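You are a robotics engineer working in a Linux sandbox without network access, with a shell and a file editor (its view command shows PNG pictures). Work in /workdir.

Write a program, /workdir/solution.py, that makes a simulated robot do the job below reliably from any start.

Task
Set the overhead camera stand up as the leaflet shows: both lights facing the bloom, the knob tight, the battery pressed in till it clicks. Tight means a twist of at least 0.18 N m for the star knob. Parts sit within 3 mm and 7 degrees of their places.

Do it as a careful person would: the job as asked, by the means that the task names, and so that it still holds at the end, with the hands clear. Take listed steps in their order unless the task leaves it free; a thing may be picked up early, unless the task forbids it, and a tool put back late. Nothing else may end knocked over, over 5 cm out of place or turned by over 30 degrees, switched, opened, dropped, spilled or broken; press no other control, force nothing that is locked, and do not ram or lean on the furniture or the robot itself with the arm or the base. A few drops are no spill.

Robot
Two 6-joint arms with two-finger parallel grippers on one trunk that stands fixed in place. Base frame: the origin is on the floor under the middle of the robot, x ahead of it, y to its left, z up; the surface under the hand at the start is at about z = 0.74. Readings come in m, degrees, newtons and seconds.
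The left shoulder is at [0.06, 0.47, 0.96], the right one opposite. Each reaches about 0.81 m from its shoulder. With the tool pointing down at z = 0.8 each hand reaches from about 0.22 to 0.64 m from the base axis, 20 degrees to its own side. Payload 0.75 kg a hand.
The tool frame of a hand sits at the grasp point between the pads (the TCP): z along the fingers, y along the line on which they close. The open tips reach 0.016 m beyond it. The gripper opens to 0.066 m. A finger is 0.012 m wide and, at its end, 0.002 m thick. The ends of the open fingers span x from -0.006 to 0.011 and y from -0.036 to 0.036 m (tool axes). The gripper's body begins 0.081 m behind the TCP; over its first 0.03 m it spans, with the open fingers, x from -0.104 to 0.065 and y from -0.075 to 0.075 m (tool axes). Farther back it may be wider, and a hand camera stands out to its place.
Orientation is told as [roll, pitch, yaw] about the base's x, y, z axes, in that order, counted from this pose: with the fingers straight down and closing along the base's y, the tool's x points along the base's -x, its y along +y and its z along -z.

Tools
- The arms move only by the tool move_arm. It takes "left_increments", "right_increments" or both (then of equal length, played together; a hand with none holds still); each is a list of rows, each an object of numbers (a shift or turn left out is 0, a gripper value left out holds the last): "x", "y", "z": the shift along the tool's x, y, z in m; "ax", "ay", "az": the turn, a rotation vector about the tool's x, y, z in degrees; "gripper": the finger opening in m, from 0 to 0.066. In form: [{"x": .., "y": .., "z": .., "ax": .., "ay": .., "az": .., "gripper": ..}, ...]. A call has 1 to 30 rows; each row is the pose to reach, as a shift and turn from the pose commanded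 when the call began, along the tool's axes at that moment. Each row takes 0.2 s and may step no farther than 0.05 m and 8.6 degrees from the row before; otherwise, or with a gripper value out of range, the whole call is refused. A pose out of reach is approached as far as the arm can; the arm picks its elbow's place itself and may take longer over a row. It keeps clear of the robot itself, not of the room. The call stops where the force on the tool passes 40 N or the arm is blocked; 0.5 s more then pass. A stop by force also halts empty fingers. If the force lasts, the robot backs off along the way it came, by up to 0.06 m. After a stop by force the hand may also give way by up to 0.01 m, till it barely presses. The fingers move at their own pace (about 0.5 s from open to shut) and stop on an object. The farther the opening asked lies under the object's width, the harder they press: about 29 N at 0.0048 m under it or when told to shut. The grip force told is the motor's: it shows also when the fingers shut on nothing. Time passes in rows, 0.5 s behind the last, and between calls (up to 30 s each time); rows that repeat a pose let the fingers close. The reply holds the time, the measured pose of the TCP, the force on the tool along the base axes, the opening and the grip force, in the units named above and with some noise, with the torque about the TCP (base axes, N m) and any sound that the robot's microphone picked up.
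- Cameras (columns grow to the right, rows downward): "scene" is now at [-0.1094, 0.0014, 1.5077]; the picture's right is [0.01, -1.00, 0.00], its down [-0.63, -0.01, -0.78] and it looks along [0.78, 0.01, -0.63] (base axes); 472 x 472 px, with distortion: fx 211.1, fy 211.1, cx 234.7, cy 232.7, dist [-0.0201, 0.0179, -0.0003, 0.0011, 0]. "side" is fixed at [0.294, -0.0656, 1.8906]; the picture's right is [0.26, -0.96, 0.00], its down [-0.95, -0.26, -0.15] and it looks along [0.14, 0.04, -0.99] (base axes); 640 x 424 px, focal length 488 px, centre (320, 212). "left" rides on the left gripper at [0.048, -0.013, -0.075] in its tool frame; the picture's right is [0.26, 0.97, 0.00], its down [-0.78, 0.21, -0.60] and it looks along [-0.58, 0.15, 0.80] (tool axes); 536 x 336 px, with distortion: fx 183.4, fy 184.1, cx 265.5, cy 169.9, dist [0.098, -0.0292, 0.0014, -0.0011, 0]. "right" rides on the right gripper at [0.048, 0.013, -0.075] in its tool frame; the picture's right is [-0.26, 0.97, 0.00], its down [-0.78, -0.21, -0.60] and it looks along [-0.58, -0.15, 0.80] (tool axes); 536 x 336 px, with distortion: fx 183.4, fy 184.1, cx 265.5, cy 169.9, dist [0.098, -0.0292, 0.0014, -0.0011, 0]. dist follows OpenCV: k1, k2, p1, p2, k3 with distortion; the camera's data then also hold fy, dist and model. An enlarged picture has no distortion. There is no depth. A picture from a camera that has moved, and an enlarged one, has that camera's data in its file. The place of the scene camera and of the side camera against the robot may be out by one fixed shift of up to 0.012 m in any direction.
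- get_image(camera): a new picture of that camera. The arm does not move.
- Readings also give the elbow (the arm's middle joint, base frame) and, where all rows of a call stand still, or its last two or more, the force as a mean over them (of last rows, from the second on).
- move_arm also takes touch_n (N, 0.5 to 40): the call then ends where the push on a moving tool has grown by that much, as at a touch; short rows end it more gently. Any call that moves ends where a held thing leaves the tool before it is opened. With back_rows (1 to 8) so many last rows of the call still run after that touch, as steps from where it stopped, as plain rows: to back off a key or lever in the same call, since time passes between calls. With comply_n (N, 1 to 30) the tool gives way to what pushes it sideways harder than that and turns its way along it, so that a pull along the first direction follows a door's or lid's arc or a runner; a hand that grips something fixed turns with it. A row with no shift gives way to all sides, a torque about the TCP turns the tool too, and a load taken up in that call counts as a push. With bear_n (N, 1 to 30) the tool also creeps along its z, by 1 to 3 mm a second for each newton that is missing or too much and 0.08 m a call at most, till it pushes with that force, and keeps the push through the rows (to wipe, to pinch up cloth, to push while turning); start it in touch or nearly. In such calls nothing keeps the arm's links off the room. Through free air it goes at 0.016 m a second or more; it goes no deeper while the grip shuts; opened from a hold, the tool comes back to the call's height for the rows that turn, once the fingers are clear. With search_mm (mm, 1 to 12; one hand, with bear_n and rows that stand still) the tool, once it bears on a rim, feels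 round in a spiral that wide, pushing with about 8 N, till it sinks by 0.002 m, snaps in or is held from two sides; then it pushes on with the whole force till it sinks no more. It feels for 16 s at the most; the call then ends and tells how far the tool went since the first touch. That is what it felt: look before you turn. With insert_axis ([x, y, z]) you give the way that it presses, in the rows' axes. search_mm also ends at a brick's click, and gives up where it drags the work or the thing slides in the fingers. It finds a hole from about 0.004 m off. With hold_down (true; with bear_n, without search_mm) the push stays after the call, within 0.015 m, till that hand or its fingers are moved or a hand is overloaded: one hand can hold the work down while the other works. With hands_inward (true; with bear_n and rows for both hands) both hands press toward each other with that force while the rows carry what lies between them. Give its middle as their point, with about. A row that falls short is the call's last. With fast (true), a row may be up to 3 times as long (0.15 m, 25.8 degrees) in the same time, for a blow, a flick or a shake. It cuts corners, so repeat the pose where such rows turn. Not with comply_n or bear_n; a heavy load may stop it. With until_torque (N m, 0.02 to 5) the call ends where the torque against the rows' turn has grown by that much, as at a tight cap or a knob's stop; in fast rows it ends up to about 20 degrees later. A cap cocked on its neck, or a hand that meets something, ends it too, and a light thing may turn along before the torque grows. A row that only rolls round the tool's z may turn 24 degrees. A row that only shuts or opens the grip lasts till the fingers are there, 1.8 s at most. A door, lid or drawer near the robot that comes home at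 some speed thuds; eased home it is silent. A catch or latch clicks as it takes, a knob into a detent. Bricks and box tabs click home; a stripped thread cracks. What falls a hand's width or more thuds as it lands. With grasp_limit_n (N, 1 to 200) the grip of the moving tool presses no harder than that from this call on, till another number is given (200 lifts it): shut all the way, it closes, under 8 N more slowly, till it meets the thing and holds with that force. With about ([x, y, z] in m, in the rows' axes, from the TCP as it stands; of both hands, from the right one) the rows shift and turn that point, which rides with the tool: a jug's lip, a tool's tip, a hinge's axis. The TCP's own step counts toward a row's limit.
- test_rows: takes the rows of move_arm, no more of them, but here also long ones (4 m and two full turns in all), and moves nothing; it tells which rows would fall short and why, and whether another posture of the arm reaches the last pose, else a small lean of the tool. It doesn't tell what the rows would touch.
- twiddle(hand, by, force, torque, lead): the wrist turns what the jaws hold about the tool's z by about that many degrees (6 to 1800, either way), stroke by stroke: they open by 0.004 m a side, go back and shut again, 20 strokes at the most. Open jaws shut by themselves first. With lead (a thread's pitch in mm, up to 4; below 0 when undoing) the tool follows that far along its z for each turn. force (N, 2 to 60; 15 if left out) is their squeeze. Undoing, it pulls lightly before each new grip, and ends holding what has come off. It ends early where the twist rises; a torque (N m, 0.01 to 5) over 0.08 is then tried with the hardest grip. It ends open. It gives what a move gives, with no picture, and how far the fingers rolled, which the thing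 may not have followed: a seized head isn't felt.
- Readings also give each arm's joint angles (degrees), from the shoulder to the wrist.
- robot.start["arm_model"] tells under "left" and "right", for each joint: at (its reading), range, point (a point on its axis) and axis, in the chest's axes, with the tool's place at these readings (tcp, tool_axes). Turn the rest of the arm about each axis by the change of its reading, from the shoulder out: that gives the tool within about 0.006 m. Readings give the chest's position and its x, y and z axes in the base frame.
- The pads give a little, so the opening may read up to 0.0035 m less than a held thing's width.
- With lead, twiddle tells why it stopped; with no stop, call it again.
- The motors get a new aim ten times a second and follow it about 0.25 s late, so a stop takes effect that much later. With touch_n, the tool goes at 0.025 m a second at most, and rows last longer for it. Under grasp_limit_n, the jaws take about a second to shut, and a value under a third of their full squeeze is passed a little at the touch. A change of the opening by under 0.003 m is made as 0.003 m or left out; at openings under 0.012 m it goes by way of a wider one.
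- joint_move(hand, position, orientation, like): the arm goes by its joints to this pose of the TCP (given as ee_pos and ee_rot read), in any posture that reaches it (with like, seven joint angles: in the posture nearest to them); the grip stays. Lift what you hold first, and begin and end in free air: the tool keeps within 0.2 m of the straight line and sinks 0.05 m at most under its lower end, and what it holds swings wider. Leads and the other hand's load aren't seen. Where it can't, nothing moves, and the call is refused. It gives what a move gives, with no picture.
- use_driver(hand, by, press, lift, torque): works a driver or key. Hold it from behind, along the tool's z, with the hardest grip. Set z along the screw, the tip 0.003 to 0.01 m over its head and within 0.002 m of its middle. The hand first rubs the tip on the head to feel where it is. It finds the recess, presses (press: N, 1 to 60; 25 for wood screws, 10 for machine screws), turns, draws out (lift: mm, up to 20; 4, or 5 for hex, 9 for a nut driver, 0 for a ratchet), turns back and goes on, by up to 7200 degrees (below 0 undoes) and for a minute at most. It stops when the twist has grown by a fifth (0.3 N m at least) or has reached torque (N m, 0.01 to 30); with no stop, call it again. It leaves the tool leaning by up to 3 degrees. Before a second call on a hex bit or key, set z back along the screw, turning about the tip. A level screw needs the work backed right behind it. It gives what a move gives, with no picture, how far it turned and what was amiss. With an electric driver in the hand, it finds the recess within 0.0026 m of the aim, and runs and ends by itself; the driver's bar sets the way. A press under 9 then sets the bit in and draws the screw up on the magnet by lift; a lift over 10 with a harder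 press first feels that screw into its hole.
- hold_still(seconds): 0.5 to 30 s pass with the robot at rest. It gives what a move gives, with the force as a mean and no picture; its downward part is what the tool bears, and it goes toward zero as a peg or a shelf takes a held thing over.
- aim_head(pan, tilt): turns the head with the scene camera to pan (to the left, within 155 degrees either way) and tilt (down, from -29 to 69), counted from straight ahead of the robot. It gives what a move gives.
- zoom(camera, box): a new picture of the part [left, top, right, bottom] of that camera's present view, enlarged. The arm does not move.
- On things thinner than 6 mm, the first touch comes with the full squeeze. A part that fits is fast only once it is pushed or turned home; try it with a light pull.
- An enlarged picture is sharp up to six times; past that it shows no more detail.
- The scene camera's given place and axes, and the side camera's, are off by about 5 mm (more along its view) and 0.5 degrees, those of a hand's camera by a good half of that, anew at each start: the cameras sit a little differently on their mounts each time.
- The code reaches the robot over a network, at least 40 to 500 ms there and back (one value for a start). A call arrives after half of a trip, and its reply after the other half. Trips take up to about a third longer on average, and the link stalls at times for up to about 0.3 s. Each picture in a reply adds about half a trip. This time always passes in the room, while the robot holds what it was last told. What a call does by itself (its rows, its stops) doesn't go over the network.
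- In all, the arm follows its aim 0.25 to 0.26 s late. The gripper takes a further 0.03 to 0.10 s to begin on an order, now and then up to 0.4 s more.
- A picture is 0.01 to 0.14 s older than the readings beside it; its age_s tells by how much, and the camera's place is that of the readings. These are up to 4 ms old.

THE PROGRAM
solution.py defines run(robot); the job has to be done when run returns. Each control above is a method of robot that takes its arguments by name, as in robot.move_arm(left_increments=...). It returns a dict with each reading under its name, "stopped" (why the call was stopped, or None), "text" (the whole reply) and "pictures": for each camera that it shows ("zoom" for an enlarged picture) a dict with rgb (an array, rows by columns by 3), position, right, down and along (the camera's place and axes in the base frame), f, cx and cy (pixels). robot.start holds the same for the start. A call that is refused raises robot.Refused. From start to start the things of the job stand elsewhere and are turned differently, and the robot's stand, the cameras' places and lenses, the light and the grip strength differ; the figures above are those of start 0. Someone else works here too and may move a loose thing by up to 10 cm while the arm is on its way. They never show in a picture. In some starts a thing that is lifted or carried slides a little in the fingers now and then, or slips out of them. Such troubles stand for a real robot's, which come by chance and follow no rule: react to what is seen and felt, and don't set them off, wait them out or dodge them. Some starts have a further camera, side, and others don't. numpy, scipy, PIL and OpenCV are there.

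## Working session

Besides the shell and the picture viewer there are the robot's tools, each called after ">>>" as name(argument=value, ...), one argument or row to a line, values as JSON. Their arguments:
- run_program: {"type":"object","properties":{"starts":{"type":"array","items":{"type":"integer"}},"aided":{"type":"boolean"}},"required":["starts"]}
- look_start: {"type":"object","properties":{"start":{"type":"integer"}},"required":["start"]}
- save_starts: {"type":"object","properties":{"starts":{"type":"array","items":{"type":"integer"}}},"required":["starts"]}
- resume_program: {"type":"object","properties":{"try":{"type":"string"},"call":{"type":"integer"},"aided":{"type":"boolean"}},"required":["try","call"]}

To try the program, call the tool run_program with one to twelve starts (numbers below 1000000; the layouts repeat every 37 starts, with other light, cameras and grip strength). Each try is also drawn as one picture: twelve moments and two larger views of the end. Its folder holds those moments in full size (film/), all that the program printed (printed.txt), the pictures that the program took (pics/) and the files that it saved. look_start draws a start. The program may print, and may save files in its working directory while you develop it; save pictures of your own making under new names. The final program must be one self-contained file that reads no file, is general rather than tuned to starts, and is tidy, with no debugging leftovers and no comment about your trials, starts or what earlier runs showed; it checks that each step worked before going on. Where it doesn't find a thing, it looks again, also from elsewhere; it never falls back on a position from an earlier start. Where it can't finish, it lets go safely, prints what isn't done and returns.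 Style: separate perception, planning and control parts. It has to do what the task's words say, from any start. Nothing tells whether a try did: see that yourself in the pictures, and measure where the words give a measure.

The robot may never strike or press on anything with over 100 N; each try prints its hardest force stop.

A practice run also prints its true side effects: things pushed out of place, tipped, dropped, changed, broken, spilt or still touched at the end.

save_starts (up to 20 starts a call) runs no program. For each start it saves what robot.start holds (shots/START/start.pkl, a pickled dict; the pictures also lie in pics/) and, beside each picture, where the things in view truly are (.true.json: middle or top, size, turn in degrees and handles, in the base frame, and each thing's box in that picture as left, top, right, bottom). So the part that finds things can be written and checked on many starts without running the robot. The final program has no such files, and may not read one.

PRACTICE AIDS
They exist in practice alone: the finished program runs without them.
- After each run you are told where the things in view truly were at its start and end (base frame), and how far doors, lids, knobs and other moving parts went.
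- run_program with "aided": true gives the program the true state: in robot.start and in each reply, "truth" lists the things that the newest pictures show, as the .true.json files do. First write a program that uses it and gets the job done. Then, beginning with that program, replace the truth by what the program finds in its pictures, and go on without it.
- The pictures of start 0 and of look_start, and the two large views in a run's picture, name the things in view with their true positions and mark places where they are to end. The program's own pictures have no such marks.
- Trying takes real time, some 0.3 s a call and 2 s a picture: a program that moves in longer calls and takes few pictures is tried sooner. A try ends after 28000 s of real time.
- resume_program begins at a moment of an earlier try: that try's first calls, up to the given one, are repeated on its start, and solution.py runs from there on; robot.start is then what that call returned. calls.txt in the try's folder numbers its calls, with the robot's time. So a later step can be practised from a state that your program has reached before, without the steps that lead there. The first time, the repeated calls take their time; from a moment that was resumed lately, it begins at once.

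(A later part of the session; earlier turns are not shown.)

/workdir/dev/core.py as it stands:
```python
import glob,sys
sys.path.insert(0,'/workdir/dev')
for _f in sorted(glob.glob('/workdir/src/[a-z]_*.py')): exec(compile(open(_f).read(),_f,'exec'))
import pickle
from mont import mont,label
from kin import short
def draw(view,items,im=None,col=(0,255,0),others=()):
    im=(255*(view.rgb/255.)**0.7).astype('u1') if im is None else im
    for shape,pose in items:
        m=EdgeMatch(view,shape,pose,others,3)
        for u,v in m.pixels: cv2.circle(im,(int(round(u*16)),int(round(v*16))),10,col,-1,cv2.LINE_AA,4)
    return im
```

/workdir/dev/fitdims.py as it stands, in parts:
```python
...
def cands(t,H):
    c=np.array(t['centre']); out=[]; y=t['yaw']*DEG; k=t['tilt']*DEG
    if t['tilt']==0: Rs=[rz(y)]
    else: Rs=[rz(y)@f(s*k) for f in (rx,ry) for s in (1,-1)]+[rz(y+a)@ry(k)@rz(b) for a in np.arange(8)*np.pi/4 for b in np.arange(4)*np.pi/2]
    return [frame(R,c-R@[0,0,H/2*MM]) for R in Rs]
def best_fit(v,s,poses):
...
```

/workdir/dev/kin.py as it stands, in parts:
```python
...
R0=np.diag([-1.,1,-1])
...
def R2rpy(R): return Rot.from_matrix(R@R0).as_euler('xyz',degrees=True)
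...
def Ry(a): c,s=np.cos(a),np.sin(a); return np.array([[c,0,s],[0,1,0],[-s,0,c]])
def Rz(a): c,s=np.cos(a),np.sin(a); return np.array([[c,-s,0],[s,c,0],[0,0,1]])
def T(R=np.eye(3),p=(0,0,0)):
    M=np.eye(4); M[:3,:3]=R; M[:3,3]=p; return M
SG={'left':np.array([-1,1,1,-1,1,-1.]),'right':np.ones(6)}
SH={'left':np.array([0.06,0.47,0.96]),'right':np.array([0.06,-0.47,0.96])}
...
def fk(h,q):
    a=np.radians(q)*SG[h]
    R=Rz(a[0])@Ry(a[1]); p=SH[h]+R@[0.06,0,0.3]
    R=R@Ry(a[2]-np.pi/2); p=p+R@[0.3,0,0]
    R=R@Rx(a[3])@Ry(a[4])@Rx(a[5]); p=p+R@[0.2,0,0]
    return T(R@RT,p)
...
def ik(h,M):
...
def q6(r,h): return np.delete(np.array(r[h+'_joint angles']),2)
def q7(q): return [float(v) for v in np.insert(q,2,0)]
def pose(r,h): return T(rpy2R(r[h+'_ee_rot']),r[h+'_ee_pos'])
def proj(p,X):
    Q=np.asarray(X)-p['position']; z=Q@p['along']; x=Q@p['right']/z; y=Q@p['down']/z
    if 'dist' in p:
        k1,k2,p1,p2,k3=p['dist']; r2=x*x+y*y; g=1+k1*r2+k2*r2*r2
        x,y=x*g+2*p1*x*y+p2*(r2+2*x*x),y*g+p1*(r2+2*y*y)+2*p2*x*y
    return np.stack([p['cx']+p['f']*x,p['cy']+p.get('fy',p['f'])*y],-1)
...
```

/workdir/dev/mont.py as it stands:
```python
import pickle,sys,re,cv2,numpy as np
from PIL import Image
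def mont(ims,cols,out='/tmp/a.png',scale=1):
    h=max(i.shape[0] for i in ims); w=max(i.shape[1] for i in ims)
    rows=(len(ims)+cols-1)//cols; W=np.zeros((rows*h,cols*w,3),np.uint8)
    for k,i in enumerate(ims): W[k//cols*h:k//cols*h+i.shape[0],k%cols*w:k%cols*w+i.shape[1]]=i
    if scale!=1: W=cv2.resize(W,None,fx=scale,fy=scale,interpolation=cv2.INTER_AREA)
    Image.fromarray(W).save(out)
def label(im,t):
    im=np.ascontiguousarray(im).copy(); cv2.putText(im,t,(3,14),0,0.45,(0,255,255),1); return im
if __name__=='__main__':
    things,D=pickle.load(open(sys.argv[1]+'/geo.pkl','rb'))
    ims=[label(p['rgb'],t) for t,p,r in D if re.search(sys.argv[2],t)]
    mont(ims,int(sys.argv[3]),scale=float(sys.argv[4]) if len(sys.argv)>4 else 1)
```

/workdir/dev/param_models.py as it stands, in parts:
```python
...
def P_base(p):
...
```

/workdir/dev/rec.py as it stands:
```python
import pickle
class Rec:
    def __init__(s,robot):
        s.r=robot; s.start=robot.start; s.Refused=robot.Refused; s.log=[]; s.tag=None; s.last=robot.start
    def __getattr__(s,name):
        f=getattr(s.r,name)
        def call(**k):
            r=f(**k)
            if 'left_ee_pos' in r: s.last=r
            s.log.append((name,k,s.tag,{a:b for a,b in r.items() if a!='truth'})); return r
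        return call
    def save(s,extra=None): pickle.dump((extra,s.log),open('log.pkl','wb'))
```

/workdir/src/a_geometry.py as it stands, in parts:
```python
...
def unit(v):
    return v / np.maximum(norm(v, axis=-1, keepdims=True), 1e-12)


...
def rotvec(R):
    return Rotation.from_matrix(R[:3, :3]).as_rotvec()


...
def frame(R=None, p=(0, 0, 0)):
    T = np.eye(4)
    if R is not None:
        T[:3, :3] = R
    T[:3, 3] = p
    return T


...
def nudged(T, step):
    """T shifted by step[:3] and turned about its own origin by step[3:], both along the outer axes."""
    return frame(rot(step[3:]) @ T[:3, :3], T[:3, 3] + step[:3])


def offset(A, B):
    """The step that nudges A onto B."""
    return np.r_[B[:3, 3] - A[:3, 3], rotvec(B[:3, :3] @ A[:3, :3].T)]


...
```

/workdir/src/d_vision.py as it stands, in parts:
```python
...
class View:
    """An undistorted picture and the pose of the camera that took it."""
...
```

```bash
cd /workdir/dev; cat > hid.py <<'EOF'
from fitdims import *
import kin
pb=dict(D_base); pb.update(so=35,si=21,lw=23,ll=31,slw=5,sll=13,pd=6,ph=16)
s=P_base(pb)
out={}
for r in ('007_start9','007_start18','007_start55'):
    t,log=pickle.load(open(f'/workdir/runs/{r}/log.pkl','rb'))
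    B=cands(t,45)[0]; rows=[]; last=None
    for name,k,tag,rep in log:
        if 'left_ee_pos' in rep and name!='zoom': last=rep
        if name=='zoom':
            v=View.of(rep['pictures']['zoom']); f=best_fit(v,s,[B])
            if f is None: continue
            rr=rep if 'left_ee_pos' in rep else last
            rows.append((tag,v.pose,inv(v.pose)@f.pose,kin.q6(rr,tag[0]),kin.pose(rr,tag[0]),f.support,f.information,f.count))
    out[r]=(B,rows); print(r,len(rows),np.round(np.percentile([x[5] for x in rows],[5,25,50,75]),2), 'left_ee_pos' in rep, [k for n,_,_,rp in log if n=='zoom' for k in rp][:8])
pickle.dump(out,open('/tmp/hid.pkl','wb'))
EOF
time python3 hid.py; cat > hid2.py <<'EOF'
from core import *
import kin
np.set_printoptions(precision=1,suppress=True,linewidth=200)
out=pickle.load(open('/tmp/hid.pkl','rb'))
B,rows=out['007_start9']
for tag,C,X,q,M,sup,_,n in rows:
    if tag[0]!='left' or sup<0.7: continue
    Ct=B@inv(X); Mt=Ct@inv(inv(M)@C); D=inv(M)@Mt
    print(tag[1].ljust(12),'%.2f'%sup,q.round(),'tool-frame mm',D[:3,3]*1000,'deg',rotvec(D)/DEG)
EOF
python3 hid2.py
```

```text
007_start9 92 [0.71 0.83 0.86 0.9 ] True ['stopped', 'text', '2.07 times; it has an f, cx and cy of its own', 'pictures', 'stopped', 'text', '2.08 times; it has an f, cx and cy of its own', 'pictures']
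007_start18 92 [0.82 0.86 0.89 0.91] True ['stopped', 'text', '2.07 times; it has an f, cx and cy of its own', 'pictures', 'stopped', 'text', '2.08 times; it has an f, cx and cy of its own', 'pictures']
007_start55 92 [0.76 0.84 0.86 0.9 ] True ['stopped', 'text', '2.07 times; it has an f, cx and cy of its own', 'pictures', 'stopped', 'text', '2.08 times; it has an f, cx and cy of its own', 'pictures']
pose1        0.91 [  11.   -2.  115.   38.   60. -105.] tool-frame mm [-3.9  5.5 -9.5] deg [-2.2 -3.3 -2. ]
pose2        0.86 [  57.   15.   73.  -10.   76. -143.] tool-frame mm [-10.9  -0.5  -2.4] deg [-2.7 -1.1 -1.2]
pose3        0.86 [ 60.  38.  46. -17.  96. -42.] tool-frame mm [ 3.3 -3.6  2.5] deg [ 2.8 -2.8  0.2]
back3_0_1    0.86 [ 60.  38.  46. -17.  96. -41.] tool-frame mm [ 3.1 -3.4  2.7] deg [ 2.8 -2.7  0.2]
back3_0_-1   0.86 [ 60.  38.  46. -17.  96. -41.] tool-frame mm [ 3.2 -3.7  2.6] deg [ 2.8 -2.8  0.2]
back3_1_1    0.86 [ 60.  40.  46. -17.  96. -41.] tool-frame mm [ 2.7 -3.3  2.9] deg [ 2.9 -2.7  0.2]
back3_1_-1   0.86 [ 60.  38.  46. -17.  96. -41.] tool-frame mm [ 3.1 -3.6  2.6] deg [ 2.8 -2.7  0.3]
back3_2_1    0.86 [ 60.  38.  45. -17.  97. -41.] tool-frame mm [ 2.8 -3.5  2.7] deg [ 2.8 -2.7  0.3]
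back3_2_-1   0.86 [ 60.  38.  45. -17.  96. -41.] tool-frame mm [ 3.  -3.   2.5] deg [ 2.8 -2.7  0.3]
back3_3_1    0.86 [ 60.  39.  45. -17.  96. -41.] tool-frame mm [ 2.8 -3.4  2.5] deg [ 2.8 -2.7  0.2]
back3_3_-1   0.86 [ 60.  39.  46. -18.  96. -41.] tool-frame mm [ 2.9 -3.4  2.7] deg [ 2.8 -2.7  0.2]
back3_4_1    0.86 [ 60.  39.  45. -17.  97. -41.] tool-frame mm [ 3.4 -3.7  2.6] deg [ 2.8 -2.7  0.2]
back3_4_-1   0.86 [ 60.  39.  45. -17.  96. -41.] tool-frame mm [ 3.  -3.6  2.4] deg [ 2.8 -2.7  0.2]
back3_5_1    0.86 [ 60.  39.  45. -17.  96. -41.] tool-frame mm [ 3.1 -3.7  2.5] deg [ 2.8 -2.7  0.2]
back3_5_-1   0.86 [ 60.  39.  45. -17.  96. -42.] tool-frame mm [ 3.2 -3.1  2.6] deg [ 2.8 -2.7  0.3]
pose4        0.89 [ 37.  38.  50.  16.  88. 161.] tool-frame mm [-1.6  0.4 -6. ] deg [-3.9  1.8 -0.3]
pose5        0.90 [  46.   -8.  113.    0.   48. -154.] tool-frame mm [-10.1  -1.   -2.8] deg [-2.4  0.4 -3. ]
pose6        0.86 [ 39.  45.  23.  18. 115.  89.] tool-frame mm [ 1.3  9.  -6.3] deg [1.5 3.3 2. ]
pose7        0.72 [ 35.  20.  82.  23.  78. -12.] tool-frame mm [ 0.8 -0.5 -6.5] deg [ 4.  -2.2 -0.9]
pose8        0.87 [ 38.  20.  83.  12.  62. 157.] tool-frame mm [-1.3  1.4 -6. ] deg [-2.5  1.8 -1.9]
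pose9        0.85 [42.  4. 93.  9. 63. 87.] tool-frame mm [-0.3  5.7 -4.4] deg [ 1.2  3.1 -1.8]
back9_0_1    0.85 [43.  4. 94.  9. 63. 87.] tool-frame mm [-0.   5.8 -4. ] deg [ 1.2  3.1 -1.8]
back9_0_-1   0.85 [42.  4. 93.  9. 64. 87.] tool-frame mm [-0.   5.8 -4.1] deg [ 1.2  3.1 -1.8]
back9_1_1    0.84 [43.  4. 93.  8. 63. 87.] tool-frame mm [ 0.1  5.6 -4.3] deg [ 1.2  3.1 -1.8]
back9_1_-1   0.86 [43.  2. 94.  9. 63. 87.] tool-frame mm [-0.3  5.7 -4.2] deg [ 1.2  3.  -1.8]
back9_2_1    0.85 [43.  3. 94.  9. 63. 87.] tool-frame mm [ 0.   5.6 -4.2] deg [ 1.2  3.1 -1.8]
back9_2_-1   0.85 [43.  3. 93.  9. 63. 87.] tool-frame mm [-0.3  5.5 -4.4] deg [ 1.2  3.1 -1.8]
back9_3_1    0.86 [43.  3. 93.  9. 63. 87.] tool-frame mm [-0.1  5.7 -4.3] deg [ 1.2  3.  -1.8]
back9_3_-1   0.85 [43.  3. 93.  8. 63. 87.] tool-frame mm [-0.1  5.9 -4.4] deg [ 1.2  3.  -1.8]
back9_4_1    0.85 [43.  3. 93.  9. 64. 87.] tool-frame mm [-0.   5.7 -4.1] deg [ 1.2  3.1 -1.8]
back9_4_-1   0.85 [43.  3. 93.  9. 63. 87.] tool-frame mm [-0.1  5.7 -4.4] deg [ 1.2  3.  -1.8]
back9_5_1    0.85 [43.  3. 93.  9. 63. 87.] tool-frame mm [-0.1  5.6 -4.1] deg [ 1.2  3.  -1.8]
back9_5_-1   0.86 [43.  3. 93.  9. 63. 87.] tool-frame mm [-0.1  5.7 -4.1] deg [ 1.2  3.1 -1.8]
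pose11       0.91 [ 48.  26.  62.  -2.  92. -29.] tool-frame mm [ 2.5 -2.2 -1.4] deg [ 3.3 -2.3 -0.1]
pose12       0.91 [ 76.  50.  35. -34. 106. 109.] tool-frame mm [1.6 7.8 6.8] deg [-1.8  3.1  1.2]
pose13       0.83 [ 57.  21.  69. -14.  90. -23.] tool-frame mm [ 3.8 -4.5  1.5] deg [ 3.4 -1.7 -0.2]
pose14       0.92 [ 34.  38.  44.  12. 100. -81.] tool-frame mm [-1.3 -1.  -6.8] deg [ 0.  -4.1  0.6]
pose15       0.93 [ 22.  21.  76.  21.  80. -82.] tool-frame mm [-3.1  1.8 -9.3] deg [-0.3 -4.1 -0.6]
pose16       0.92 [18. 20. 77. 33. 81. 80.] tool-frame mm [  3.5  -0.3 -11.1] deg [ 1.9  3.6 -0.5]
pose17       0.91 [ 39.  49.  29.  10. 108.  35.] tool-frame mm [ 3.   5.  -4.6] deg [3.9 1.4 1.2]
pose18       0.74 [ 62.  44.  40. -13. 103. 121.] tool-frame mm [-2.2  6.5  1.3] deg [-1.9  3.3  0.9]
pose19       0.89 [ 30.   9. 100.  15.  61. -58.] tool-frame mm [-1.  -0.1 -5.6] deg [ 1.  -3.4 -2.2]
pose20       0.85 [ 48.  39.  46.  -1.  92. 122.] tool-frame mm [-3.2  6.  -2.5] deg [-1.4  3.5  0. ]
pose21       0.92 [ 19.  45.  50.  44. 102.  50.] tool-frame mm [  4.9  -1.2 -13.3] deg [3.9 2.4 1.3]
pose22       0.89 [ 26.   0. 117.  49.  43. 121.] tool-frame mm [ 5.  -3.3 -8.5] deg [-0.3  3.  -2.8]
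real	0m24.827s
user	0m23.937s
sys	0m1.060s
```

```bash
cd /workdir/dev; cat > hid3.py <<'EOF'
from core import *
import kin
from scipy.optimize import least_squares
np.set_printoptions(precision=2,suppress=True,linewidth=200)
out=pickle.load(open('/tmp/hid.pkl','rb'))
def chain(h,q):
    a=np.radians(q)*kin.SG[h]; S=kin.SH[h]; ax=[];pt=[]
    R=np.eye(3); ax.append(EZ); pt.append(S); R=rz(a[0]); ax.append(R@EY); pt.append(S); R=R@ry(a[1]); p=S+R@[.06,0,.3]
    ax.append(R@EY); pt.append(p); R=R@ry(a[2]-np.pi/2); p=p+R@[.3,0,0]; Rf=R
    ax.append(R@EX); pt.append(p); R=R@rx(a[3]); ax.append(R@EY); pt.append(p); R=R@ry(a[4]); ax.append(R@EX); pt.append(p)
    return np.array(ax),np.array(pt)
def tw(w,p): return np.r_[np.cross(p,w),w]  # twist about origin
def feats(h,q,M,model):
    ax,pt=chain(h,q); F=[]; N=[]
    for j in range(6): F.append(tw(ax[j],pt[j])*DEG); N.append(f'o{j}')
    if 's' in model:
        coms=[(pt[1]+pt[2])/2,(pt[2]+pt[3])/2,(pt[3]*0.6+M[:3,3]*0.4)]; ms=[0.8,0.9,0.8]
        for j,first in ((1,0),(2,1),(4,2)):
            tq=sum(m*9.81*np.cross(c-pt[j],-EZ)@ax[j] for c,m in list(zip(coms,ms))[first:])
            F.append(tw(ax[j],pt[j])*DEG*tq); N.append(f's{j}')
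    if 'g' in model:
        for j in range(6): F.append(tw(ax[j],pt[j])*np.radians(q[j])*0.01); N.append(f'g{j}')
    if 'b' in model:
        for e in (EX,EY): F.append(tw(e,pt[0])*DEG); N.append('bt')
        for e in (EX,EY,EZ): F.append(np.r_[e*MM,0,0,0]); N.append('bp')
    if 'k' in model:
        for j in range(1,5):
            w=unit(np.cross(ax[j-1],ax[j])) if j!=2 else unit(pt[2]-pt[1]); F.append(tw(w,pt[j])*DEG); N.append(f'k{j}')
        w=unit(np.cross(ax[4],ax[5])); F.append(tw(w,pt[5])*DEG); N.append('k5')
        for e,n in ((unit(pt[2]-pt[1]),'L1'),(ax[3],'L2'),(ax[1],'Ly')): F.append(np.r_[e*MM,0,0,0]); N.append(n)
    if 'h' in model:
        for j in range(6):
            for f in (np.sin,np.cos): F.append(tw(ax[j],pt[j])*DEG*f(np.radians(q[j]))); N.append(f'h{j}')
    return np.array(F).T,N
for model in ('','s','sg','sk','sgk','skh'):
  print('MODEL',model)
  for r,(B,rows) in out.items():
    for h in ('left','right'):
        R=[x for x in rows if x[0][0]==h and x[0][1].startswith('pose') and x[5]>0.8]
        FF=[feats(h,x[3],x[4],model) for x in R]; N=FF[0][1]; n=len(N)
        def res(p):
            o=[]; Bt=nudged(B,np.r_[p[n+6:n+9]*MM,p[n+9:n+12]*DEG]); mount=frame(rot(p[n+3:n+6]*DEG),p[n:n+3]*MM)
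            for (tag,C,X,q,M,sup,_,_),(F,_) in zip(R,FF):
                t=F@p[:n]; Mt=frame(rot(t[3:]),t[:3])@M if 0 else nudged(M,np.r_[t[:3]+np.cross(t[3:],M[:3,3]),t[3:]])
                Ct=Mt@mount@inv(M)@C; d=offset(Ct@X,Bt); o.append(np.r_[d[:3]/MM,d[3:]/DEG*4])
            return np.r_[np.concatenate(o),p[:n+6]*0.03,p[n+6:n+9]*1,p[n+9:]*[30,30,2]]
        s=least_squares(res,np.zeros(n+12)); e=s.fun[:6*len(R)].reshape(-1,6); p=s.x
        print(r[4:],h,len(R),'rms mm %.2f deg %.2f'%(np.sqrt((e[:,:3]**2).sum(1).mean()),np.sqrt((e[:,3:]**2).sum(1).mean())/4), (' '.join(f'{a}={b:.2f}' for a,b in zip(N,p))+' mount '+str(p[n:n+6])) if model in('s','sgk') else '')
EOF
python3 hid3.py
```

```text
MODEL 
start9 left 19 rms mm 1.11 deg 0.48 
start9 right 16 rms mm 1.80 deg 0.40 
start18 left 19 rms mm 1.15 deg 0.33 
start18 right 21 rms mm 0.91 deg 0.32 
start55 left 17 rms mm 1.05 deg 0.31 
start55 right 20 rms mm 0.93 deg 0.37 
MODEL s
start9 left 19 rms mm 1.13 deg 0.45 o0=1.61 o1=-1.35 o2=-1.22 o3=-4.16 o4=-0.04 o5=-8.26 s1=0.06 s2=0.54 s4=-0.93 mount [-1.2   1.38  0.29  0.07 -0.05  9.51]
start9 right 16 rms mm 1.73 deg 0.37 o0=2.05 o1=1.60 o2=1.89 o3=-6.39 o4=-0.84 o5=3.59 s1=-0.05 s2=-0.66 s4=-0.66 mount [-1.49 -2.49 -5.3  -0.13  0.06 -2.68]
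start18 left 19 rms mm 1.19 deg 0.34 o0=-1.53 o1=-0.80 o2=0.44 o3=2.39 o4=-2.66 o5=6.65 s1=0.05 s2=-0.02 s4=-0.51 mount [ 1.03 -0.21 -3.8   0.45 -0.01 -6.65]
start18 right 21 rms mm 0.86 deg 0.32 o0=0.12 o1=-0.88 o2=1.31 o3=0.85 o4=-1.93 o5=3.34 s1=0.03 s2=-0.18 s4=-0.70 mount [ 1.79 -2.58 -0.92  0.01  0.05 -1.32]
start55 left 17 rms mm 1.09 deg 0.32 o0=-1.40 o1=-0.60 o2=0.50 o3=2.37 o4=-2.72 o5=1.56 s1=0.03 s2=-0.08 s4=-0.25 mount [-0.88  2.26 -0.59  0.01  0.15 -1.72]
start55 right 20 rms mm 0.87 deg 0.37 o0=0.22 o1=-0.65 o2=1.27 o3=0.79 o4=-1.90 o5=5.19 s1=0.01 s2=-0.22 s4=-0.62 mount [-0.53 -2.96  0.23  0.08  0.06 -3.45]
MODEL sg
start9 left 19 rms mm 1.04 deg 0.38 
start9 right 16 rms mm 1.74 deg 0.35 
start18 left 19 rms mm 0.88 deg 0.36 
start18 right 21 rms mm 0.82 deg 0.32 
start55 left 17 rms mm 0.77 deg 0.34 
start55 right 20 rms mm 0.82 deg 0.36 
MODEL sk
start9 left 19 rms mm 1.23 deg 0.40 
start9 right 16 rms mm 1.58 deg 0.31 
start18 left 19 rms mm 0.97 deg 0.25 
start18 right 21 rms mm 0.84 deg 0.29 
start55 left 17 rms mm 0.90 deg 0.24 
start55 right 20 rms mm 0.98 deg 0.34 
MODEL sgk
start9 left 19 rms mm 1.08 deg 0.35 o0=2.37 o1=-0.92 o2=-4.36 o3=-4.08 o4=-0.24 o5=-0.16 s1=-0.04 s2=0.90 s4=-1.35 g0=-1.40 g1=2.39 g2=1.54 g3=-0.80 g4=0.55 g5=0.07 k1=-0.05 k2=-0.24 k3=-0.12 k4=-0.00 k5=-0.17 L1=-2.14 L2=-2.31 Ly=-0.80 mount [-1.07  1.37  0.91  0.05 -0.1   1.37]
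start9 right 16 rms mm 1.56 deg 0.29 o0=1.85 o1=3.74 o2=-4.63 o3=-6.27 o4=-0.96 o5=-0.06 s1=-0.43 s2=0.79 s4=-1.18 g0=-0.25 g1=4.00 g2=0.95 g3=0.12 g4=0.67 g5=0.00 k1=0.18 k2=-0.08 k3=-0.01 k4=0.18 k5=0.09 L1=-0.19 L2=-0.03 Ly=4.99 mount [-1.21 -2.22 -6.71 -0.11  0.05  1.25]
start18 left 19 rms mm 0.62 deg 0.25 o0=-0.81 o1=-0.34 o2=-1.84 o3=2.70 o4=-3.84 o5=-18.95 s1=-0.01 s2=-0.13 s4=1.18 g0=-1.34 g1=2.09 g2=2.22 g3=0.24 g4=1.35 g5=-0.00 k1=0.33 k2=0.44 k3=0.53 k4=0.22 k5=0.77 L1=-7.47 L2=-5.38 Ly=-3.24 mount [ 1.45  0.33 -5.28  0.52  0.02 18.76]
start18 right 21 rms mm 0.66 deg 0.27 o0=-0.39 o1=-0.95 o2=-1.68 o3=0.75 o4=-2.27 o5=11.31 s1=0.05 s2=0.06 s4=0.15 g0=1.14 g1=1.33 g2=1.69 g3=-0.11 g4=1.02 g5=-0.02 k1=0.20 k2=0.01 k3=0.02 k4=-0.03 k5=-0.42 L1=-4.27 L2=-4.36 Ly=-1.47 mount [ 1.25 -2.77 -0.24 -0.    0.08 -9.09]
start55 left 17 rms mm 0.59 deg 0.22 o0=-0.68 o1=-1.12 o2=-0.38 o3=2.40 o4=-3.13 o5=-17.98 s1=0.13 s2=-0.54 s4=0.65 g0=-1.43 g1=0.99 g2=2.13 g3=0.11 g4=0.84 g5=-0.02 k1=-0.23 k2=0.42 k3=0.30 k4=0.06 k5=0.86 L1=-6.41 L2=-4.02 Ly=-0.87 mount [-1.42  1.96 -0.64  0.04  0.04 17.54]
start55 right 20 rms mm 0.78 deg 0.32 o0=-0.39 o1=-1.29 o2=-1.85 o3=0.63 o4=-2.36 o5=10.09 s1=0.09 s2=0.01 s4=0.29 g0=1.01 g1=1.44 g2=2.03 g3=-0.02 g4=1.19 g5=-0.01 k1=-0.05 k2=-0.10 k3=-0.14 k4=-0.09 k5=-0.25 L1=-4.62 L2=-2.77 Ly=1.53 mount [-0.92 -2.93  0.59  0.06  0.07 -8.26]
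MODEL skh
start9 left 19 rms mm 1.00 deg 0.35 
start9 right 16 rms mm 1.38 deg 0.28 
start18 left 19 rms mm 0.57 deg 0.24 
start18 right 21 rms mm 0.66 deg 0.27 
start55 left 17 rms mm 0.46 deg 0.22 
start55 right 20 rms mm 0.73 deg 0.32 
```

```bash
cd /workdir/dev; cat > fr.py <<'EOF'
from core import *
import kin
np.set_printoptions(precision=2,suppress=True,linewidth=200)
def jac(h,q):
    M=kin.fk(h,q); return np.array([offset(M,kin.fk(h,q+0.01*e))/(0.01*DEG) for e in np.eye(6)]).T
E=[];TQ=[]
for r in ('007_start9','007_start18'):
    t,log=pickle.load(open(f'/workdir/runs/{r}/log.pkl','rb')); prev=None; n=0
    for name,k,tag,rep in log:
        if name=='move_arm':
            _,h,qc=tag; M=kin.pose(rep,h); q=kin.q6(rep,h)
            tq=jac(h,q).T@np.r_[rep[h+'_force'],rep[h+'_torque']]
            E.append(q-qc); TQ.append(tq)
            if r=='007_start9' and n<24 and n%2==1: print(h,n//4,'+' if n%4==3 else '-',q-qc,tq)
            n+=1
E=np.array(E).reshape(-1,6,4,6); TQ=np.array(TQ).reshape(-1,6,4,6)
for j in range(6):
    print('joint',j,'after + moves',E[:,j,[0,3],j].mean(1),'after - moves',E[:,j,[1,2],j].mean(1))
    print('   torque',TQ[:,j,[0,3],j].mean(1),TQ[:,j,[1,2],j].mean(1))
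    a=np.polyfit(E[...,j].ravel(),TQ[...,j].ravel(),1); print('   k Nm/deg',a,'res',np.std(TQ[...,j].ravel()-np.polyval(a,E[...,j].ravel())))
EOF
python3 fr.py
```

```text
left 0 - [ 0.1   0.5   0.64  0.06 -0.17 -0.  ] [-0.44  0.03  1.14 -0.08  1.23 -0.02]
left 0 + [-0.2   0.6   0.54  0.26 -0.17 -0.  ] [-0.45  0.53  1.74 -0.01  1.61  0.02]
left 1 - [-0.    2.9   0.54  0.06 -0.17  0.1 ] [-0.11  1.68  0.31  0.08 -0.82  0.03]
left 1 + [-0.    0.6   0.34  0.06  0.13  0.1 ] [-0.52  1.75  3.49  0.32  2.69  0.  ]
left 2 - [-0.    0.9   0.04  0.16  0.43  0.1 ] [-0.86  1.57  3.6   0.19  2.9  -0.01]
left 2 + [-0.    0.9  -0.06  0.06 -0.07  0.1 ] [ 0.49 -1.31 -1.88 -0.16 -1.2   0.01]
left 3 - [-0.    1.    0.14  0.36 -0.07 -0.1 ] [ 0.32 -0.91 -0.93  0.03 -0.48  0.01]
left 3 + [-0.    1.    0.44 -0.14 -0.17 -0.  ] [ 0.05 -0.75 -1.02 -0.2  -0.59  0.01]
left 4 - [-0.    1.   -0.06  0.06  0.63 -0.1 ] [-0.54  1.36  3.1   0.25  2.61  0.01]
left 4 + [-0.    1.    0.04  0.16  0.03 -0.1 ] [ 0.38 -0.21  0.09  0.13  0.12  0.01]
left 5 - [-0.    1.    0.24 -0.04 -0.17  0.2 ] [ 0.09 -0.14 -0.26  0.09 -0.19 -0.  ]
left 5 + [-0.    1.    0.14 -0.04  0.03 -0.5 ] [ 0.21 -0.96 -0.86 -0.1  -0.35 -0.02]
joint 0 after + moves [-0.2  -0.06 -0.23 -0.16 -0.07 -0.1  -0.33 -0.11] after - moves [0.05 0.14 0.22 0.19 0.23 0.35 0.07 0.09]
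   torque [-0.8  -0.3  -0.55 -0.09 -0.13 -0.76 -0.51 -0.33] [-0.35  0.3  -0.05 -0.22  0.17 -0.27 -0.11 -0.03]
   k Nm/deg [ 0.69 -0.06] res 0.3357832037818731
joint 1 after + moves [0.45 0.11 0.26 0.36 0.23 0.46 0.22 0.71] after - moves [2.9  2.01 2.71 2.96 2.18 2.66 2.77 3.06]
   torque [-0.08 -0.8  -1.18 -0.15 -0.89 -0.75 -1.1   0.36] [ 1.94  0.62  0.2   1.9   1.03  0.62  0.77 -0.69]
   k Nm/deg [ 0.43 -0.56] res 0.9275702075815148
joint 2 after + moves [-0.26 -0.02  0.25 -0.11 -0.01 -0.33 -0.44 -0.09] after - moves [0.19 0.73 1.05 0.54 0.89 0.52 0.66 1.06]
   torque [-0.49 -1.56 -1.76 -0.22 -1.51 -1.27 -1.35 -1.46] [2.26 2.37 3.6  3.85 3.41 3.09 1.9  2.63]
   k Nm/deg [ 2.18 -0.51] res 1.5574193755332744
joint 3 after + moves [-0.24 -0.19 -0.22 -0.16 -0.13 -0.33 -0.12 -0.1 ] after - moves [ 0.41  0.16  0.38  0.14  0.22 -0.08  0.28  0.2 ]
   torque [-0.11  0.08 -0.09 -0.08  0.06 -0.05 -0.18 -0.06] [-0.01  0.15  0.06 -0.08  0.09  0.15  0.02  0.01]
   k Nm/deg [ 0.03 -0.  ] res 0.1288874081677004
joint 4 after + moves [-0.17 -0.25 -0.12 -0.51 -0.21 -0.1  -0.14 -0.04] after - moves [0.48 0.3  0.18 0.29 0.34 0.4  0.26 0.51]
   torque [-0.46  0.05  0.13 -0.36 -0.27  0.23  0.12  0.68] [1.3  0.19 0.55 0.84 0.21 0.75 0.1  1.28]
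   k Nm/deg [1.69 0.07] res 1.1381856670368706
joint 5 after + moves [-0.5  -0.3  -0.36 -0.3  -0.02 -0.12 -0.12 -0.36] after - moves [0.2  0.4  0.29 0.25 0.38 0.18 0.13 0.04]
   torque [-0.03 -0.01  0.03 -0.04 -0.   -0.01 -0.02  0.02] [ 0.01  0.01  0.06 -0.    0.02  0.02  0.01  0.03]
   k Nm/deg [0.02 0.  ] res 0.026824832350213434
```

```bash
cd /workdir
cat > solution.py <<'EOF'
import sys; sys.path.insert(0,'/workdir/dev')
from kin import *
from rec import Rec
def run(robot):
    robot=Rec(robot); rng=np.random.default_rng(2); cur={}
    def jm(h,M):
        q=ik(h,M)[0]; robot.joint_move(hand=h,position=list(M[:3,3]),orientation=list(R2rpy(M[:3,:3])),like=q7(q)); cur[h]=M
    def rows(h,Ms,g=None,**k):
        out=[]
        for M in Ms:
            D=np.linalg.inv(cur[h])@M; out.append(dict(zip(('x','y','z','ax','ay','az'),[float(x) for x in np.r_[D[:3,3],Rot.from_matrix(D[:3,:3]).as_rotvec(degrees=True)]])))
            if g is not None: out[-1]['gripper']=g
        cur[h]=Ms[-1]; return robot.move_arm(**{h+'_increments':out},**k)
    park={'left':T(R0,[0.25,0.55,1.15]),'right':T(R0,[0.25,-0.5,1.15])}
    for h in park: jm(h,park[h])
    for h in park:
        n=0; sg=1 if h=='left' else -1
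        while n<12:
            R=Rz(rng.uniform(-2,2))@Ry(rng.uniform(-1.1,0.9))@R0
            p=np.array([rng.uniform(0.25,0.6),sg*rng.uniform(-0.1,0.5),rng.uniform(1.0,1.1)])
            qs=ik(h,T(R,p))
            if not qs or abs(qs[0][4])<20 or qs[0][2]<25 or abs(qs[0][5])>160 or abs(qs[0][3])>160 or qs[0][4]>115: continue
            try: jm(h,T(R,p))
            except robot.Refused: continue
            n+=1; q=qs[0].copy()
            for k,s in enumerate((1,-1,1)):
                d=s*np.array([2,4,-3,2,2,2]); q0=q.copy(); q=q+d
                robot.tag=('lag',h,q.copy(),d,k); rows(h,[fk(h,q0+d*f) for f in (.25,.5,.75,1)])
                if k and n%3==0:
                    for _ in range(3): robot.tag=('creep',h,q.copy(),d,k); robot.hold_still(seconds=1.5)
                robot.tag=None
        jm(h,park[h])
    # gripper pictures
    jm('left',T(Rz(0.0)@R0,[0.36,0.10,0.98]))
    for i,(R,p) in enumerate([(Rz(np.pi/2)@Ry(-1.0)@R0,[0.36,-0.14,1.08])]):
        jm('right',T(R,p))
    for yaw in (0,-45,-90):
        jm('left',T(Rz(np.radians(yaw))@R0,[0.36,0.10,1.0]))
        robot.tag=('grip',yaw); robot.zoom(camera='right',box=[100,90,436,300]); f=robot.get_image(camera='scene')['pictures']['scene']
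        u,v=proj(f,[0.36,0.10,1.08]); robot.zoom(camera='scene',box=[u-55,v-55,u+55,v+55]); robot.tag=None
    jm('right',park['right'])
    for g in (0.066,0.04,0.02,0.0):
        rows('left',[cur['left']],g); robot.tag=('own',g); robot.zoom(camera='left',box=[0,0,536,336]); robot.zoom(camera='left',box=[134,80,402,248]); robot.tag=None
    rows('left',[cur['left']],0.066)
    # slide the base by its column socket
    base=[t for t in robot.start['truth'] if 'base' in t['name']][0]; c=np.array(base['centre']); yaw=np.radians(base['yaw'])
    s=c+Rz(yaw)@[0,0.065,0]; s[2]=0.783; h='left'
    az=np.arctan2(s[1]-0.47,s[0]-0.06); k=np.round((az-yaw)/(np.pi/2)); R=Rz(yaw+k*np.pi/2)@Ry(-0.4)@R0
    jm(h,T(R,s+[0,0,0.12])); rows(h,[T(R,s+[0,0,0.12*(1-f)]) for f in np.linspace(0.1,1,10)])
    robot.tag='drag'; rows(h,[cur[h]],0.0); robot.get_image(camera='left')
    for i in range(4):
        M=cur[h]; rows(h,[T(Rz(0.25*f)@M[:3,:3],M[:3,3]+np.array([-0.03,0.01,0])*f) for f in np.linspace(0.125,1,8)])
        r=robot.get_image(camera='scene'); print([(t['centre'],t['yaw']) for t in r['truth'] if 'base' in t['name']],cur[h][:3,3].round(3),R2rpy(cur[h][:3,:3]).round(),r['left_ee_pos'],r['left_ee_rot'],r['left_force'],r['left_torque'],r['left_finger_gap'],r['left_grip_force'])
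    rows(h,[cur[h]],0.066); M=cur[h]; rows(h,[T(M[:3,:3],M[:3,3]+[0,0,0.15*f]) for f in np.linspace(0.2,1,5)])
    robot.save(base)
EOF
```

```text
(no output)
```

>>> run_program(
  starts=[22,34],
  aided=true,
)

```text
start 22: the program crashed; ended at 288 s after 182 calls; force stops 0; side effects: rig base is still touched; picture: runs/008_start22/film.png
truly, at the start (base frame, m): camera stand base middle [0.505, -0.02, 0.762], turned 3.0 degrees; turntable plinth middle [0.349, 0.22, 0.768], turned -96.0 degrees; sample bloom middle [0.358, 0.304, 0.769], turned -96.0 degrees; mini panel light middle [0.525, -0.29, 0.791], turned -90.0 degrees; mini panel light middle [0.523, -0.493, 0.748], turned -156.0 degrees; square column middle [0.532, 0.234, 0.845], turned -96.0 degrees; boom arm middle [0.439, 0.404, 0.772], turned 60.0 degrees; counterweight middle [0.599, 0.169, 0.759], turned -48.0 degrees; cube camera middle [0.424, -0.514, 0.763], turned -100.0 degrees; microphone middle [0.336, -0.49, 0.75], turned -102.0 degrees; star knob middle [0.418, 0.299, 0.771], turned 101.0 degrees; camera battery middle [0.279, -0.295, 0.747], turned 19.0 degrees; camera gear board middle [0.455, -0.35, 0.753], turned -90.0 degrees; stand parts board middle [0.457, 0.283, 0.764], turned -96.0 degrees
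truly, at the end (base frame, m): camera stand base middle [0.495, -0.007, 0.762], turned 12.0 degrees; turntable plinth middle [0.349, 0.22, 0.768], turned -96.0 degrees; sample bloom middle [0.358, 0.304, 0.769], turned -96.0 degrees; mini panel light middle [0.525, -0.29, 0.791], turned -90.0 degrees; mini panel light middle [0.523, -0.493, 0.748], turned -156.0 degrees; square column middle [0.532, 0.234, 0.845], turned -96.0 degrees; boom arm middle [0.439, 0.404, 0.772], turned 60.0 degrees; counterweight middle [0.599, 0.169, 0.759], turned -48.0 degrees; cube camera middle [0.424, -0.514, 0.763], turned -100.0 degrees; microphone middle [0.336, -0.49, 0.75], turned -102.0 degrees; star knob middle [0.418, 0.299, 0.771], turned 101.0 degrees; camera battery middle [0.279, -0.295, 0.747], turned 19.0 degrees; stand parts board middle [0.457, 0.283, 0.764], turned -96.0 degrees; camera gear board middle [0.455, -0.35, 0.753], turned -90.0 degrees
Traceback (most recent call last):
  File "solution.py", line 53, in run
    r=robot.get_image(camera='scene'); print([(t['centre'],t['yaw']) for t in r['truth'] if 'base' in t['name']],cur[h][:3,3].round(3),R2rpy(cur[h][:3,:3]).round(),r['left_ee_pos'],r['left_ee_rot'],r['left_force'],r['left_torque'],r['left_finger_gap'],r['left_grip_force'])
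                                                                                                                                                                    ~^^^^^^^^^^^^^^^
KeyError: 'left_ee_pos'

start 34: the program crashed; ended at 319 s after 182 calls; force stops 0; side effects: rig base is still touched; picture: runs/008_start34/film.png
truly, at the start (base frame, m): camera stand base middle [0.508, -0.004, 0.762], turned -18.0 degrees; turntable plinth middle [0.356, 0.218, 0.768], turned -82.0 degrees; sample bloom middle [0.345, 0.302, 0.769], turned -82.0 degrees; mini panel light middle [0.555, -0.248, 0.791], turned -87.0 degrees; mini panel light middle [0.292, -0.251, 0.748], turned -82.0 degrees; square column middle [0.53, 0.277, 0.845], turned -82.0 degrees; boom arm middle [0.432, 0.385, 0.772], turned -82.0 degrees; counterweight middle [0.418, 0.444, 0.75], turned -4.0 degrees; cube camera middle [0.331, -0.507, 0.763], turned -85.0 degrees; microphone middle [0.506, -0.476, 0.75], turned 95.0 degrees; star knob middle [0.462, 0.213, 0.771], turned -132.0 degrees; camera battery middle [0.585, -0.456, 0.754], turned -169.0 degrees; camera gear board middle [0.489, -0.311, 0.753], turned -87.0 degrees; stand parts board middle [0.446, 0.306, 0.764], turned -82.0 degrees; camera stand leaflet middle [0.777, -0.315, 0.873], turned -90.0 degrees
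truly, at the end (base frame, m): camera stand base middle [0.492, -0.005, 0.762], turned -10.0 degrees; turntable plinth middle [0.356, 0.218, 0.768], turned -82.0 degrees; sample bloom middle [0.345, 0.302, 0.769], turned -82.0 degrees; mini panel light middle [0.555, -0.248, 0.791], turned -87.0 degrees; mini panel light middle [0.292, -0.251, 0.748], turned -82.0 degrees; square column middle [0.53, 0.277, 0.845], turned -82.0 degrees; boom arm middle [0.432, 0.385, 0.772], turned -82.0 degrees; counterweight middle [0.418, 0.444, 0.75], turned -4.0 degrees; cube camera middle [0.331, -0.507, 0.763], turned -85.0 degrees; microphone middle [0.506, -0.476, 0.75], turned 95.0 degrees; star knob middle [0.462, 0.213, 0.771], turned -132.0 degrees; camera battery middle [0.585, -0.456, 0.754], turned -169.0 degrees; stand parts board middle [0.446, 0.306, 0.764], turned -82.0 degrees; camera gear board middle [0.489, -0.311, 0.753], turned -87.0 degrees
Traceback (most recent call last):
  File "solution.py", line 53, in run
    r=robot.get_image(camera='scene'); print([(t['centre'],t['yaw']) for t in r['truth'] if 'base' in t['name']],cur[h][:3,3].round(3),R2rpy(cur[h][:3,:3]).round(),r['left_ee_pos'],r['left_ee_rot'],r['left_force'],r['left_torque'],r['left_finger_gap'],r['left_grip_force'])
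                                                                                                                                                                    ~^^^^^^^^^^^^^^^
KeyError: 'left_ee_pos'
```

```bash
cd /workdir; python3 - <<'EOF'
s=open('solution.py').read()
s=s.replace("r=robot.get_image(camera='scene'); print([(t['centre'],t['yaw']) for t in r['truth']","r=robot.last; print([(t['centre'],t['yaw']) for t in robot.get_image(camera='scene')['truth']")
s=s.replace("def run(robot):\n    robot=Rec(robot);","def run(robot):\n    robot=Rec(robot)\n    try: go(robot)\n    finally: robot.save()\ndef go(robot):\n   ")
open('solution.py','w').write(s)
EOF
```

```text
(no output)
```

>>> run_program(
  starts=[22,34],
  aided=true,
)

```text
start 22: the program ran to its end; ended at 298 s after 190 calls; force stops 0; side effects: none; picture: runs/009_start22/film.png
truly, at the start (base frame, m): camera stand base middle [0.505, -0.02, 0.762], turned 3.0 degrees; turntable plinth middle [0.349, 0.22, 0.768], turned -96.0 degrees; sample bloom middle [0.358, 0.304, 0.769], turned -96.0 degrees; mini panel light middle [0.525, -0.29, 0.791], turned -90.0 degrees; mini panel light middle [0.523, -0.493, 0.748], turned -156.0 degrees; square column middle [0.532, 0.234, 0.845], turned -96.0 degrees; boom arm middle [0.439, 0.404, 0.772], turned 60.0 degrees; counterweight middle [0.599, 0.169, 0.759], turned -48.0 degrees; cube camera middle [0.424, -0.514, 0.763], turned -100.0 degrees; microphone middle [0.336, -0.49, 0.75], turned -102.0 degrees; star knob middle [0.418, 0.299, 0.771], turned 101.0 degrees; camera battery middle [0.279, -0.295, 0.747], turned 19.0 degrees; camera gear board middle [0.455, -0.35, 0.753], turned -90.0 degrees;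 stand parts board middle [0.457, 0.283, 0.764], turned -96.0 degrees
truly, at the end (base frame, m): camera stand base middle [0.435, 0.033, 0.762], turned 45.0 degrees; turntable plinth middle [0.341, 0.247, 0.768], turned -96.0 degrees; sample bloom middle [0.35, 0.331, 0.769], turned -96.0 degrees; mini panel light middle [0.525, -0.29, 0.791], turned -90.0 degrees; mini panel light middle [0.523, -0.493, 0.748], turned -156.0 degrees; square column middle [0.523, 0.262, 0.845], turned -96.0 degrees; boom arm middle [0.432, 0.45, 0.768], turned 68.0 degrees; counterweight middle [0.595, 0.173, 0.75], turned -48.0 degrees; cube camera middle [0.424, -0.514, 0.763], turned -100.0 degrees; microphone middle [0.336, -0.49, 0.75], turned -102.0 degrees; star knob middle [0.41, 0.327, 0.771], turned 102.0 degrees; camera battery middle [0.279, -0.295, 0.747], turned 19.0 degrees; stand parts board middle [0.448, 0.311, 0.764], turned -96.0 degrees
[([0.495, -0.007, 0.762], 12.0)] [0.472 0.055 0.783] [ -0. -23. -73.] [0.4778, 0.057, 0.7762] [1.5, -23.0, -75.6] [14.8, -8.9, 3.8] [-0.05, 0.31, -0.87] 0.0362 33.4
[([0.478, 0.009, 0.762], 24.0)] [0.442 0.065 0.783] [  0. -23. -58.] [0.4473, 0.0683, 0.7756] [1.4, -22.6, -61.1] [14.7, -7.5, 2.6] [0.05, 0.24, -0.83] 0.0372 32.9
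[([0.458, 0.02, 0.762], 34.0)] [0.412 0.075 0.783] [  0. -23. -44.] [0.4161, 0.0739, 0.7753] [1.6, -22.8, -47.9] [13.9, -11.0, 0.5] [-0.14, -0.18, -0.79] 0.0384 32.9
[([0.436, 0.033, 0.762], 45.0)] [0.382 0.085 0.783] [  0. -23. -30.] [0.3842, 0.0802, 0.7758] [1.1, -23.3, -33.0] [12.7, -16.6, 0.1] [-0.2, -0.08, -0.62] 0.0401 32.4

start 34: the program ran to its end; ended at 330 s after 190 calls; force stops 0; side effects: none; picture: runs/009_start34/film.png
truly, at the start (base frame, m): camera stand base middle [0.508, -0.004, 0.762], turned -18.0 degrees; turntable plinth middle [0.356, 0.218, 0.768], turned -82.0 degrees; sample bloom middle [0.345, 0.302, 0.769], turned -82.0 degrees; mini panel light middle [0.555, -0.248, 0.791], turned -87.0 degrees; mini panel light middle [0.292, -0.251, 0.748], turned -82.0 degrees; square column middle [0.53, 0.277, 0.845], turned -82.0 degrees; boom arm middle [0.432, 0.385, 0.772], turned -82.0 degrees; counterweight middle [0.418, 0.444, 0.75], turned -4.0 degrees; cube camera middle [0.331, -0.507, 0.763], turned -85.0 degrees; microphone middle [0.506, -0.476, 0.75], turned 95.0 degrees; star knob middle [0.462, 0.213, 0.771], turned -132.0 degrees; camera battery middle [0.585, -0.456, 0.754], turned -169.0 degrees; camera gear board middle [0.489, -0.311, 0.753], turned -87.0 degrees; stand parts board middle [0.446, 0.306, 0.764], turned -82.0 degrees; camera stand leaflet middle [0.777, -0.315, 0.873], turned -90.0 degrees
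truly, at the end (base frame, m): camera stand base middle [0.439, 0.028, 0.762], turned 27.0 degrees; turntable plinth middle [0.356, 0.218, 0.768], turned -82.0 degrees; sample bloom middle [0.345, 0.302, 0.769], turned -82.0 degrees; mini panel light middle [0.555, -0.248, 0.791], turned -87.0 degrees; mini panel light middle [0.292, -0.251, 0.748], turned -82.0 degrees; square column middle [0.53, 0.277, 0.845], turned -82.0 degrees; boom arm middle [0.432, 0.385, 0.772], turned -82.0 degrees; counterweight middle [0.418, 0.444, 0.75], turned -4.0 degrees; cube camera middle [0.331, -0.507, 0.763], turned -85.0 degrees; microphone middle [0.506, -0.476, 0.75], turned 95.0 degrees; star knob middle [0.462, 0.213, 0.771], turned -132.0 degrees; camera battery middle [0.585, -0.456, 0.754], turned -169.0 degrees; stand parts board middle [0.446, 0.306, 0.764], turned -82.0 degrees; camera gear board middle [0.489, -0.311, 0.753], turned -87.0 degrees
[([0.491, -0.005, 0.762], -10.0)] [0.498 0.068 0.783] [ -0. -23.  -4.] [0.5054, 0.0749, 0.7744] [1.4, -23.0, -5.7] [13.4, -6.7, 2.0] [-0.24, -0.12, -0.58] 0.0351 29.4
[([0.471, -0.002, 0.762], 3.0)] [0.468 0.078 0.783] [ -0. -23.  11.] [0.4704, 0.0786, 0.772] [1.7, -23.2, 7.6] [10.1, -9.1, 0.1] [-0.47, -0.35, -0.82] 0.0354 29.4
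[([0.455, 0.013, 0.762], 15.0)] [0.438 0.088 0.783] [  0. -23.  25.] [0.4418, 0.0906, 0.7718] [1.6, -23.2, 21.6] [9.8, -6.2, 0.3] [-0.37, -0.25, -0.94] 0.0359 28.9
[([0.44, 0.028, 0.762], 27.0)] [0.408 0.098 0.783] [  0. -23.  39.] [0.4123, 0.1004, 0.772] [1.5, -23.7, 35.7] [9.2, -9.2, 1.2] [-0.32, -0.37, -1.07] 0.0365 29.9
```

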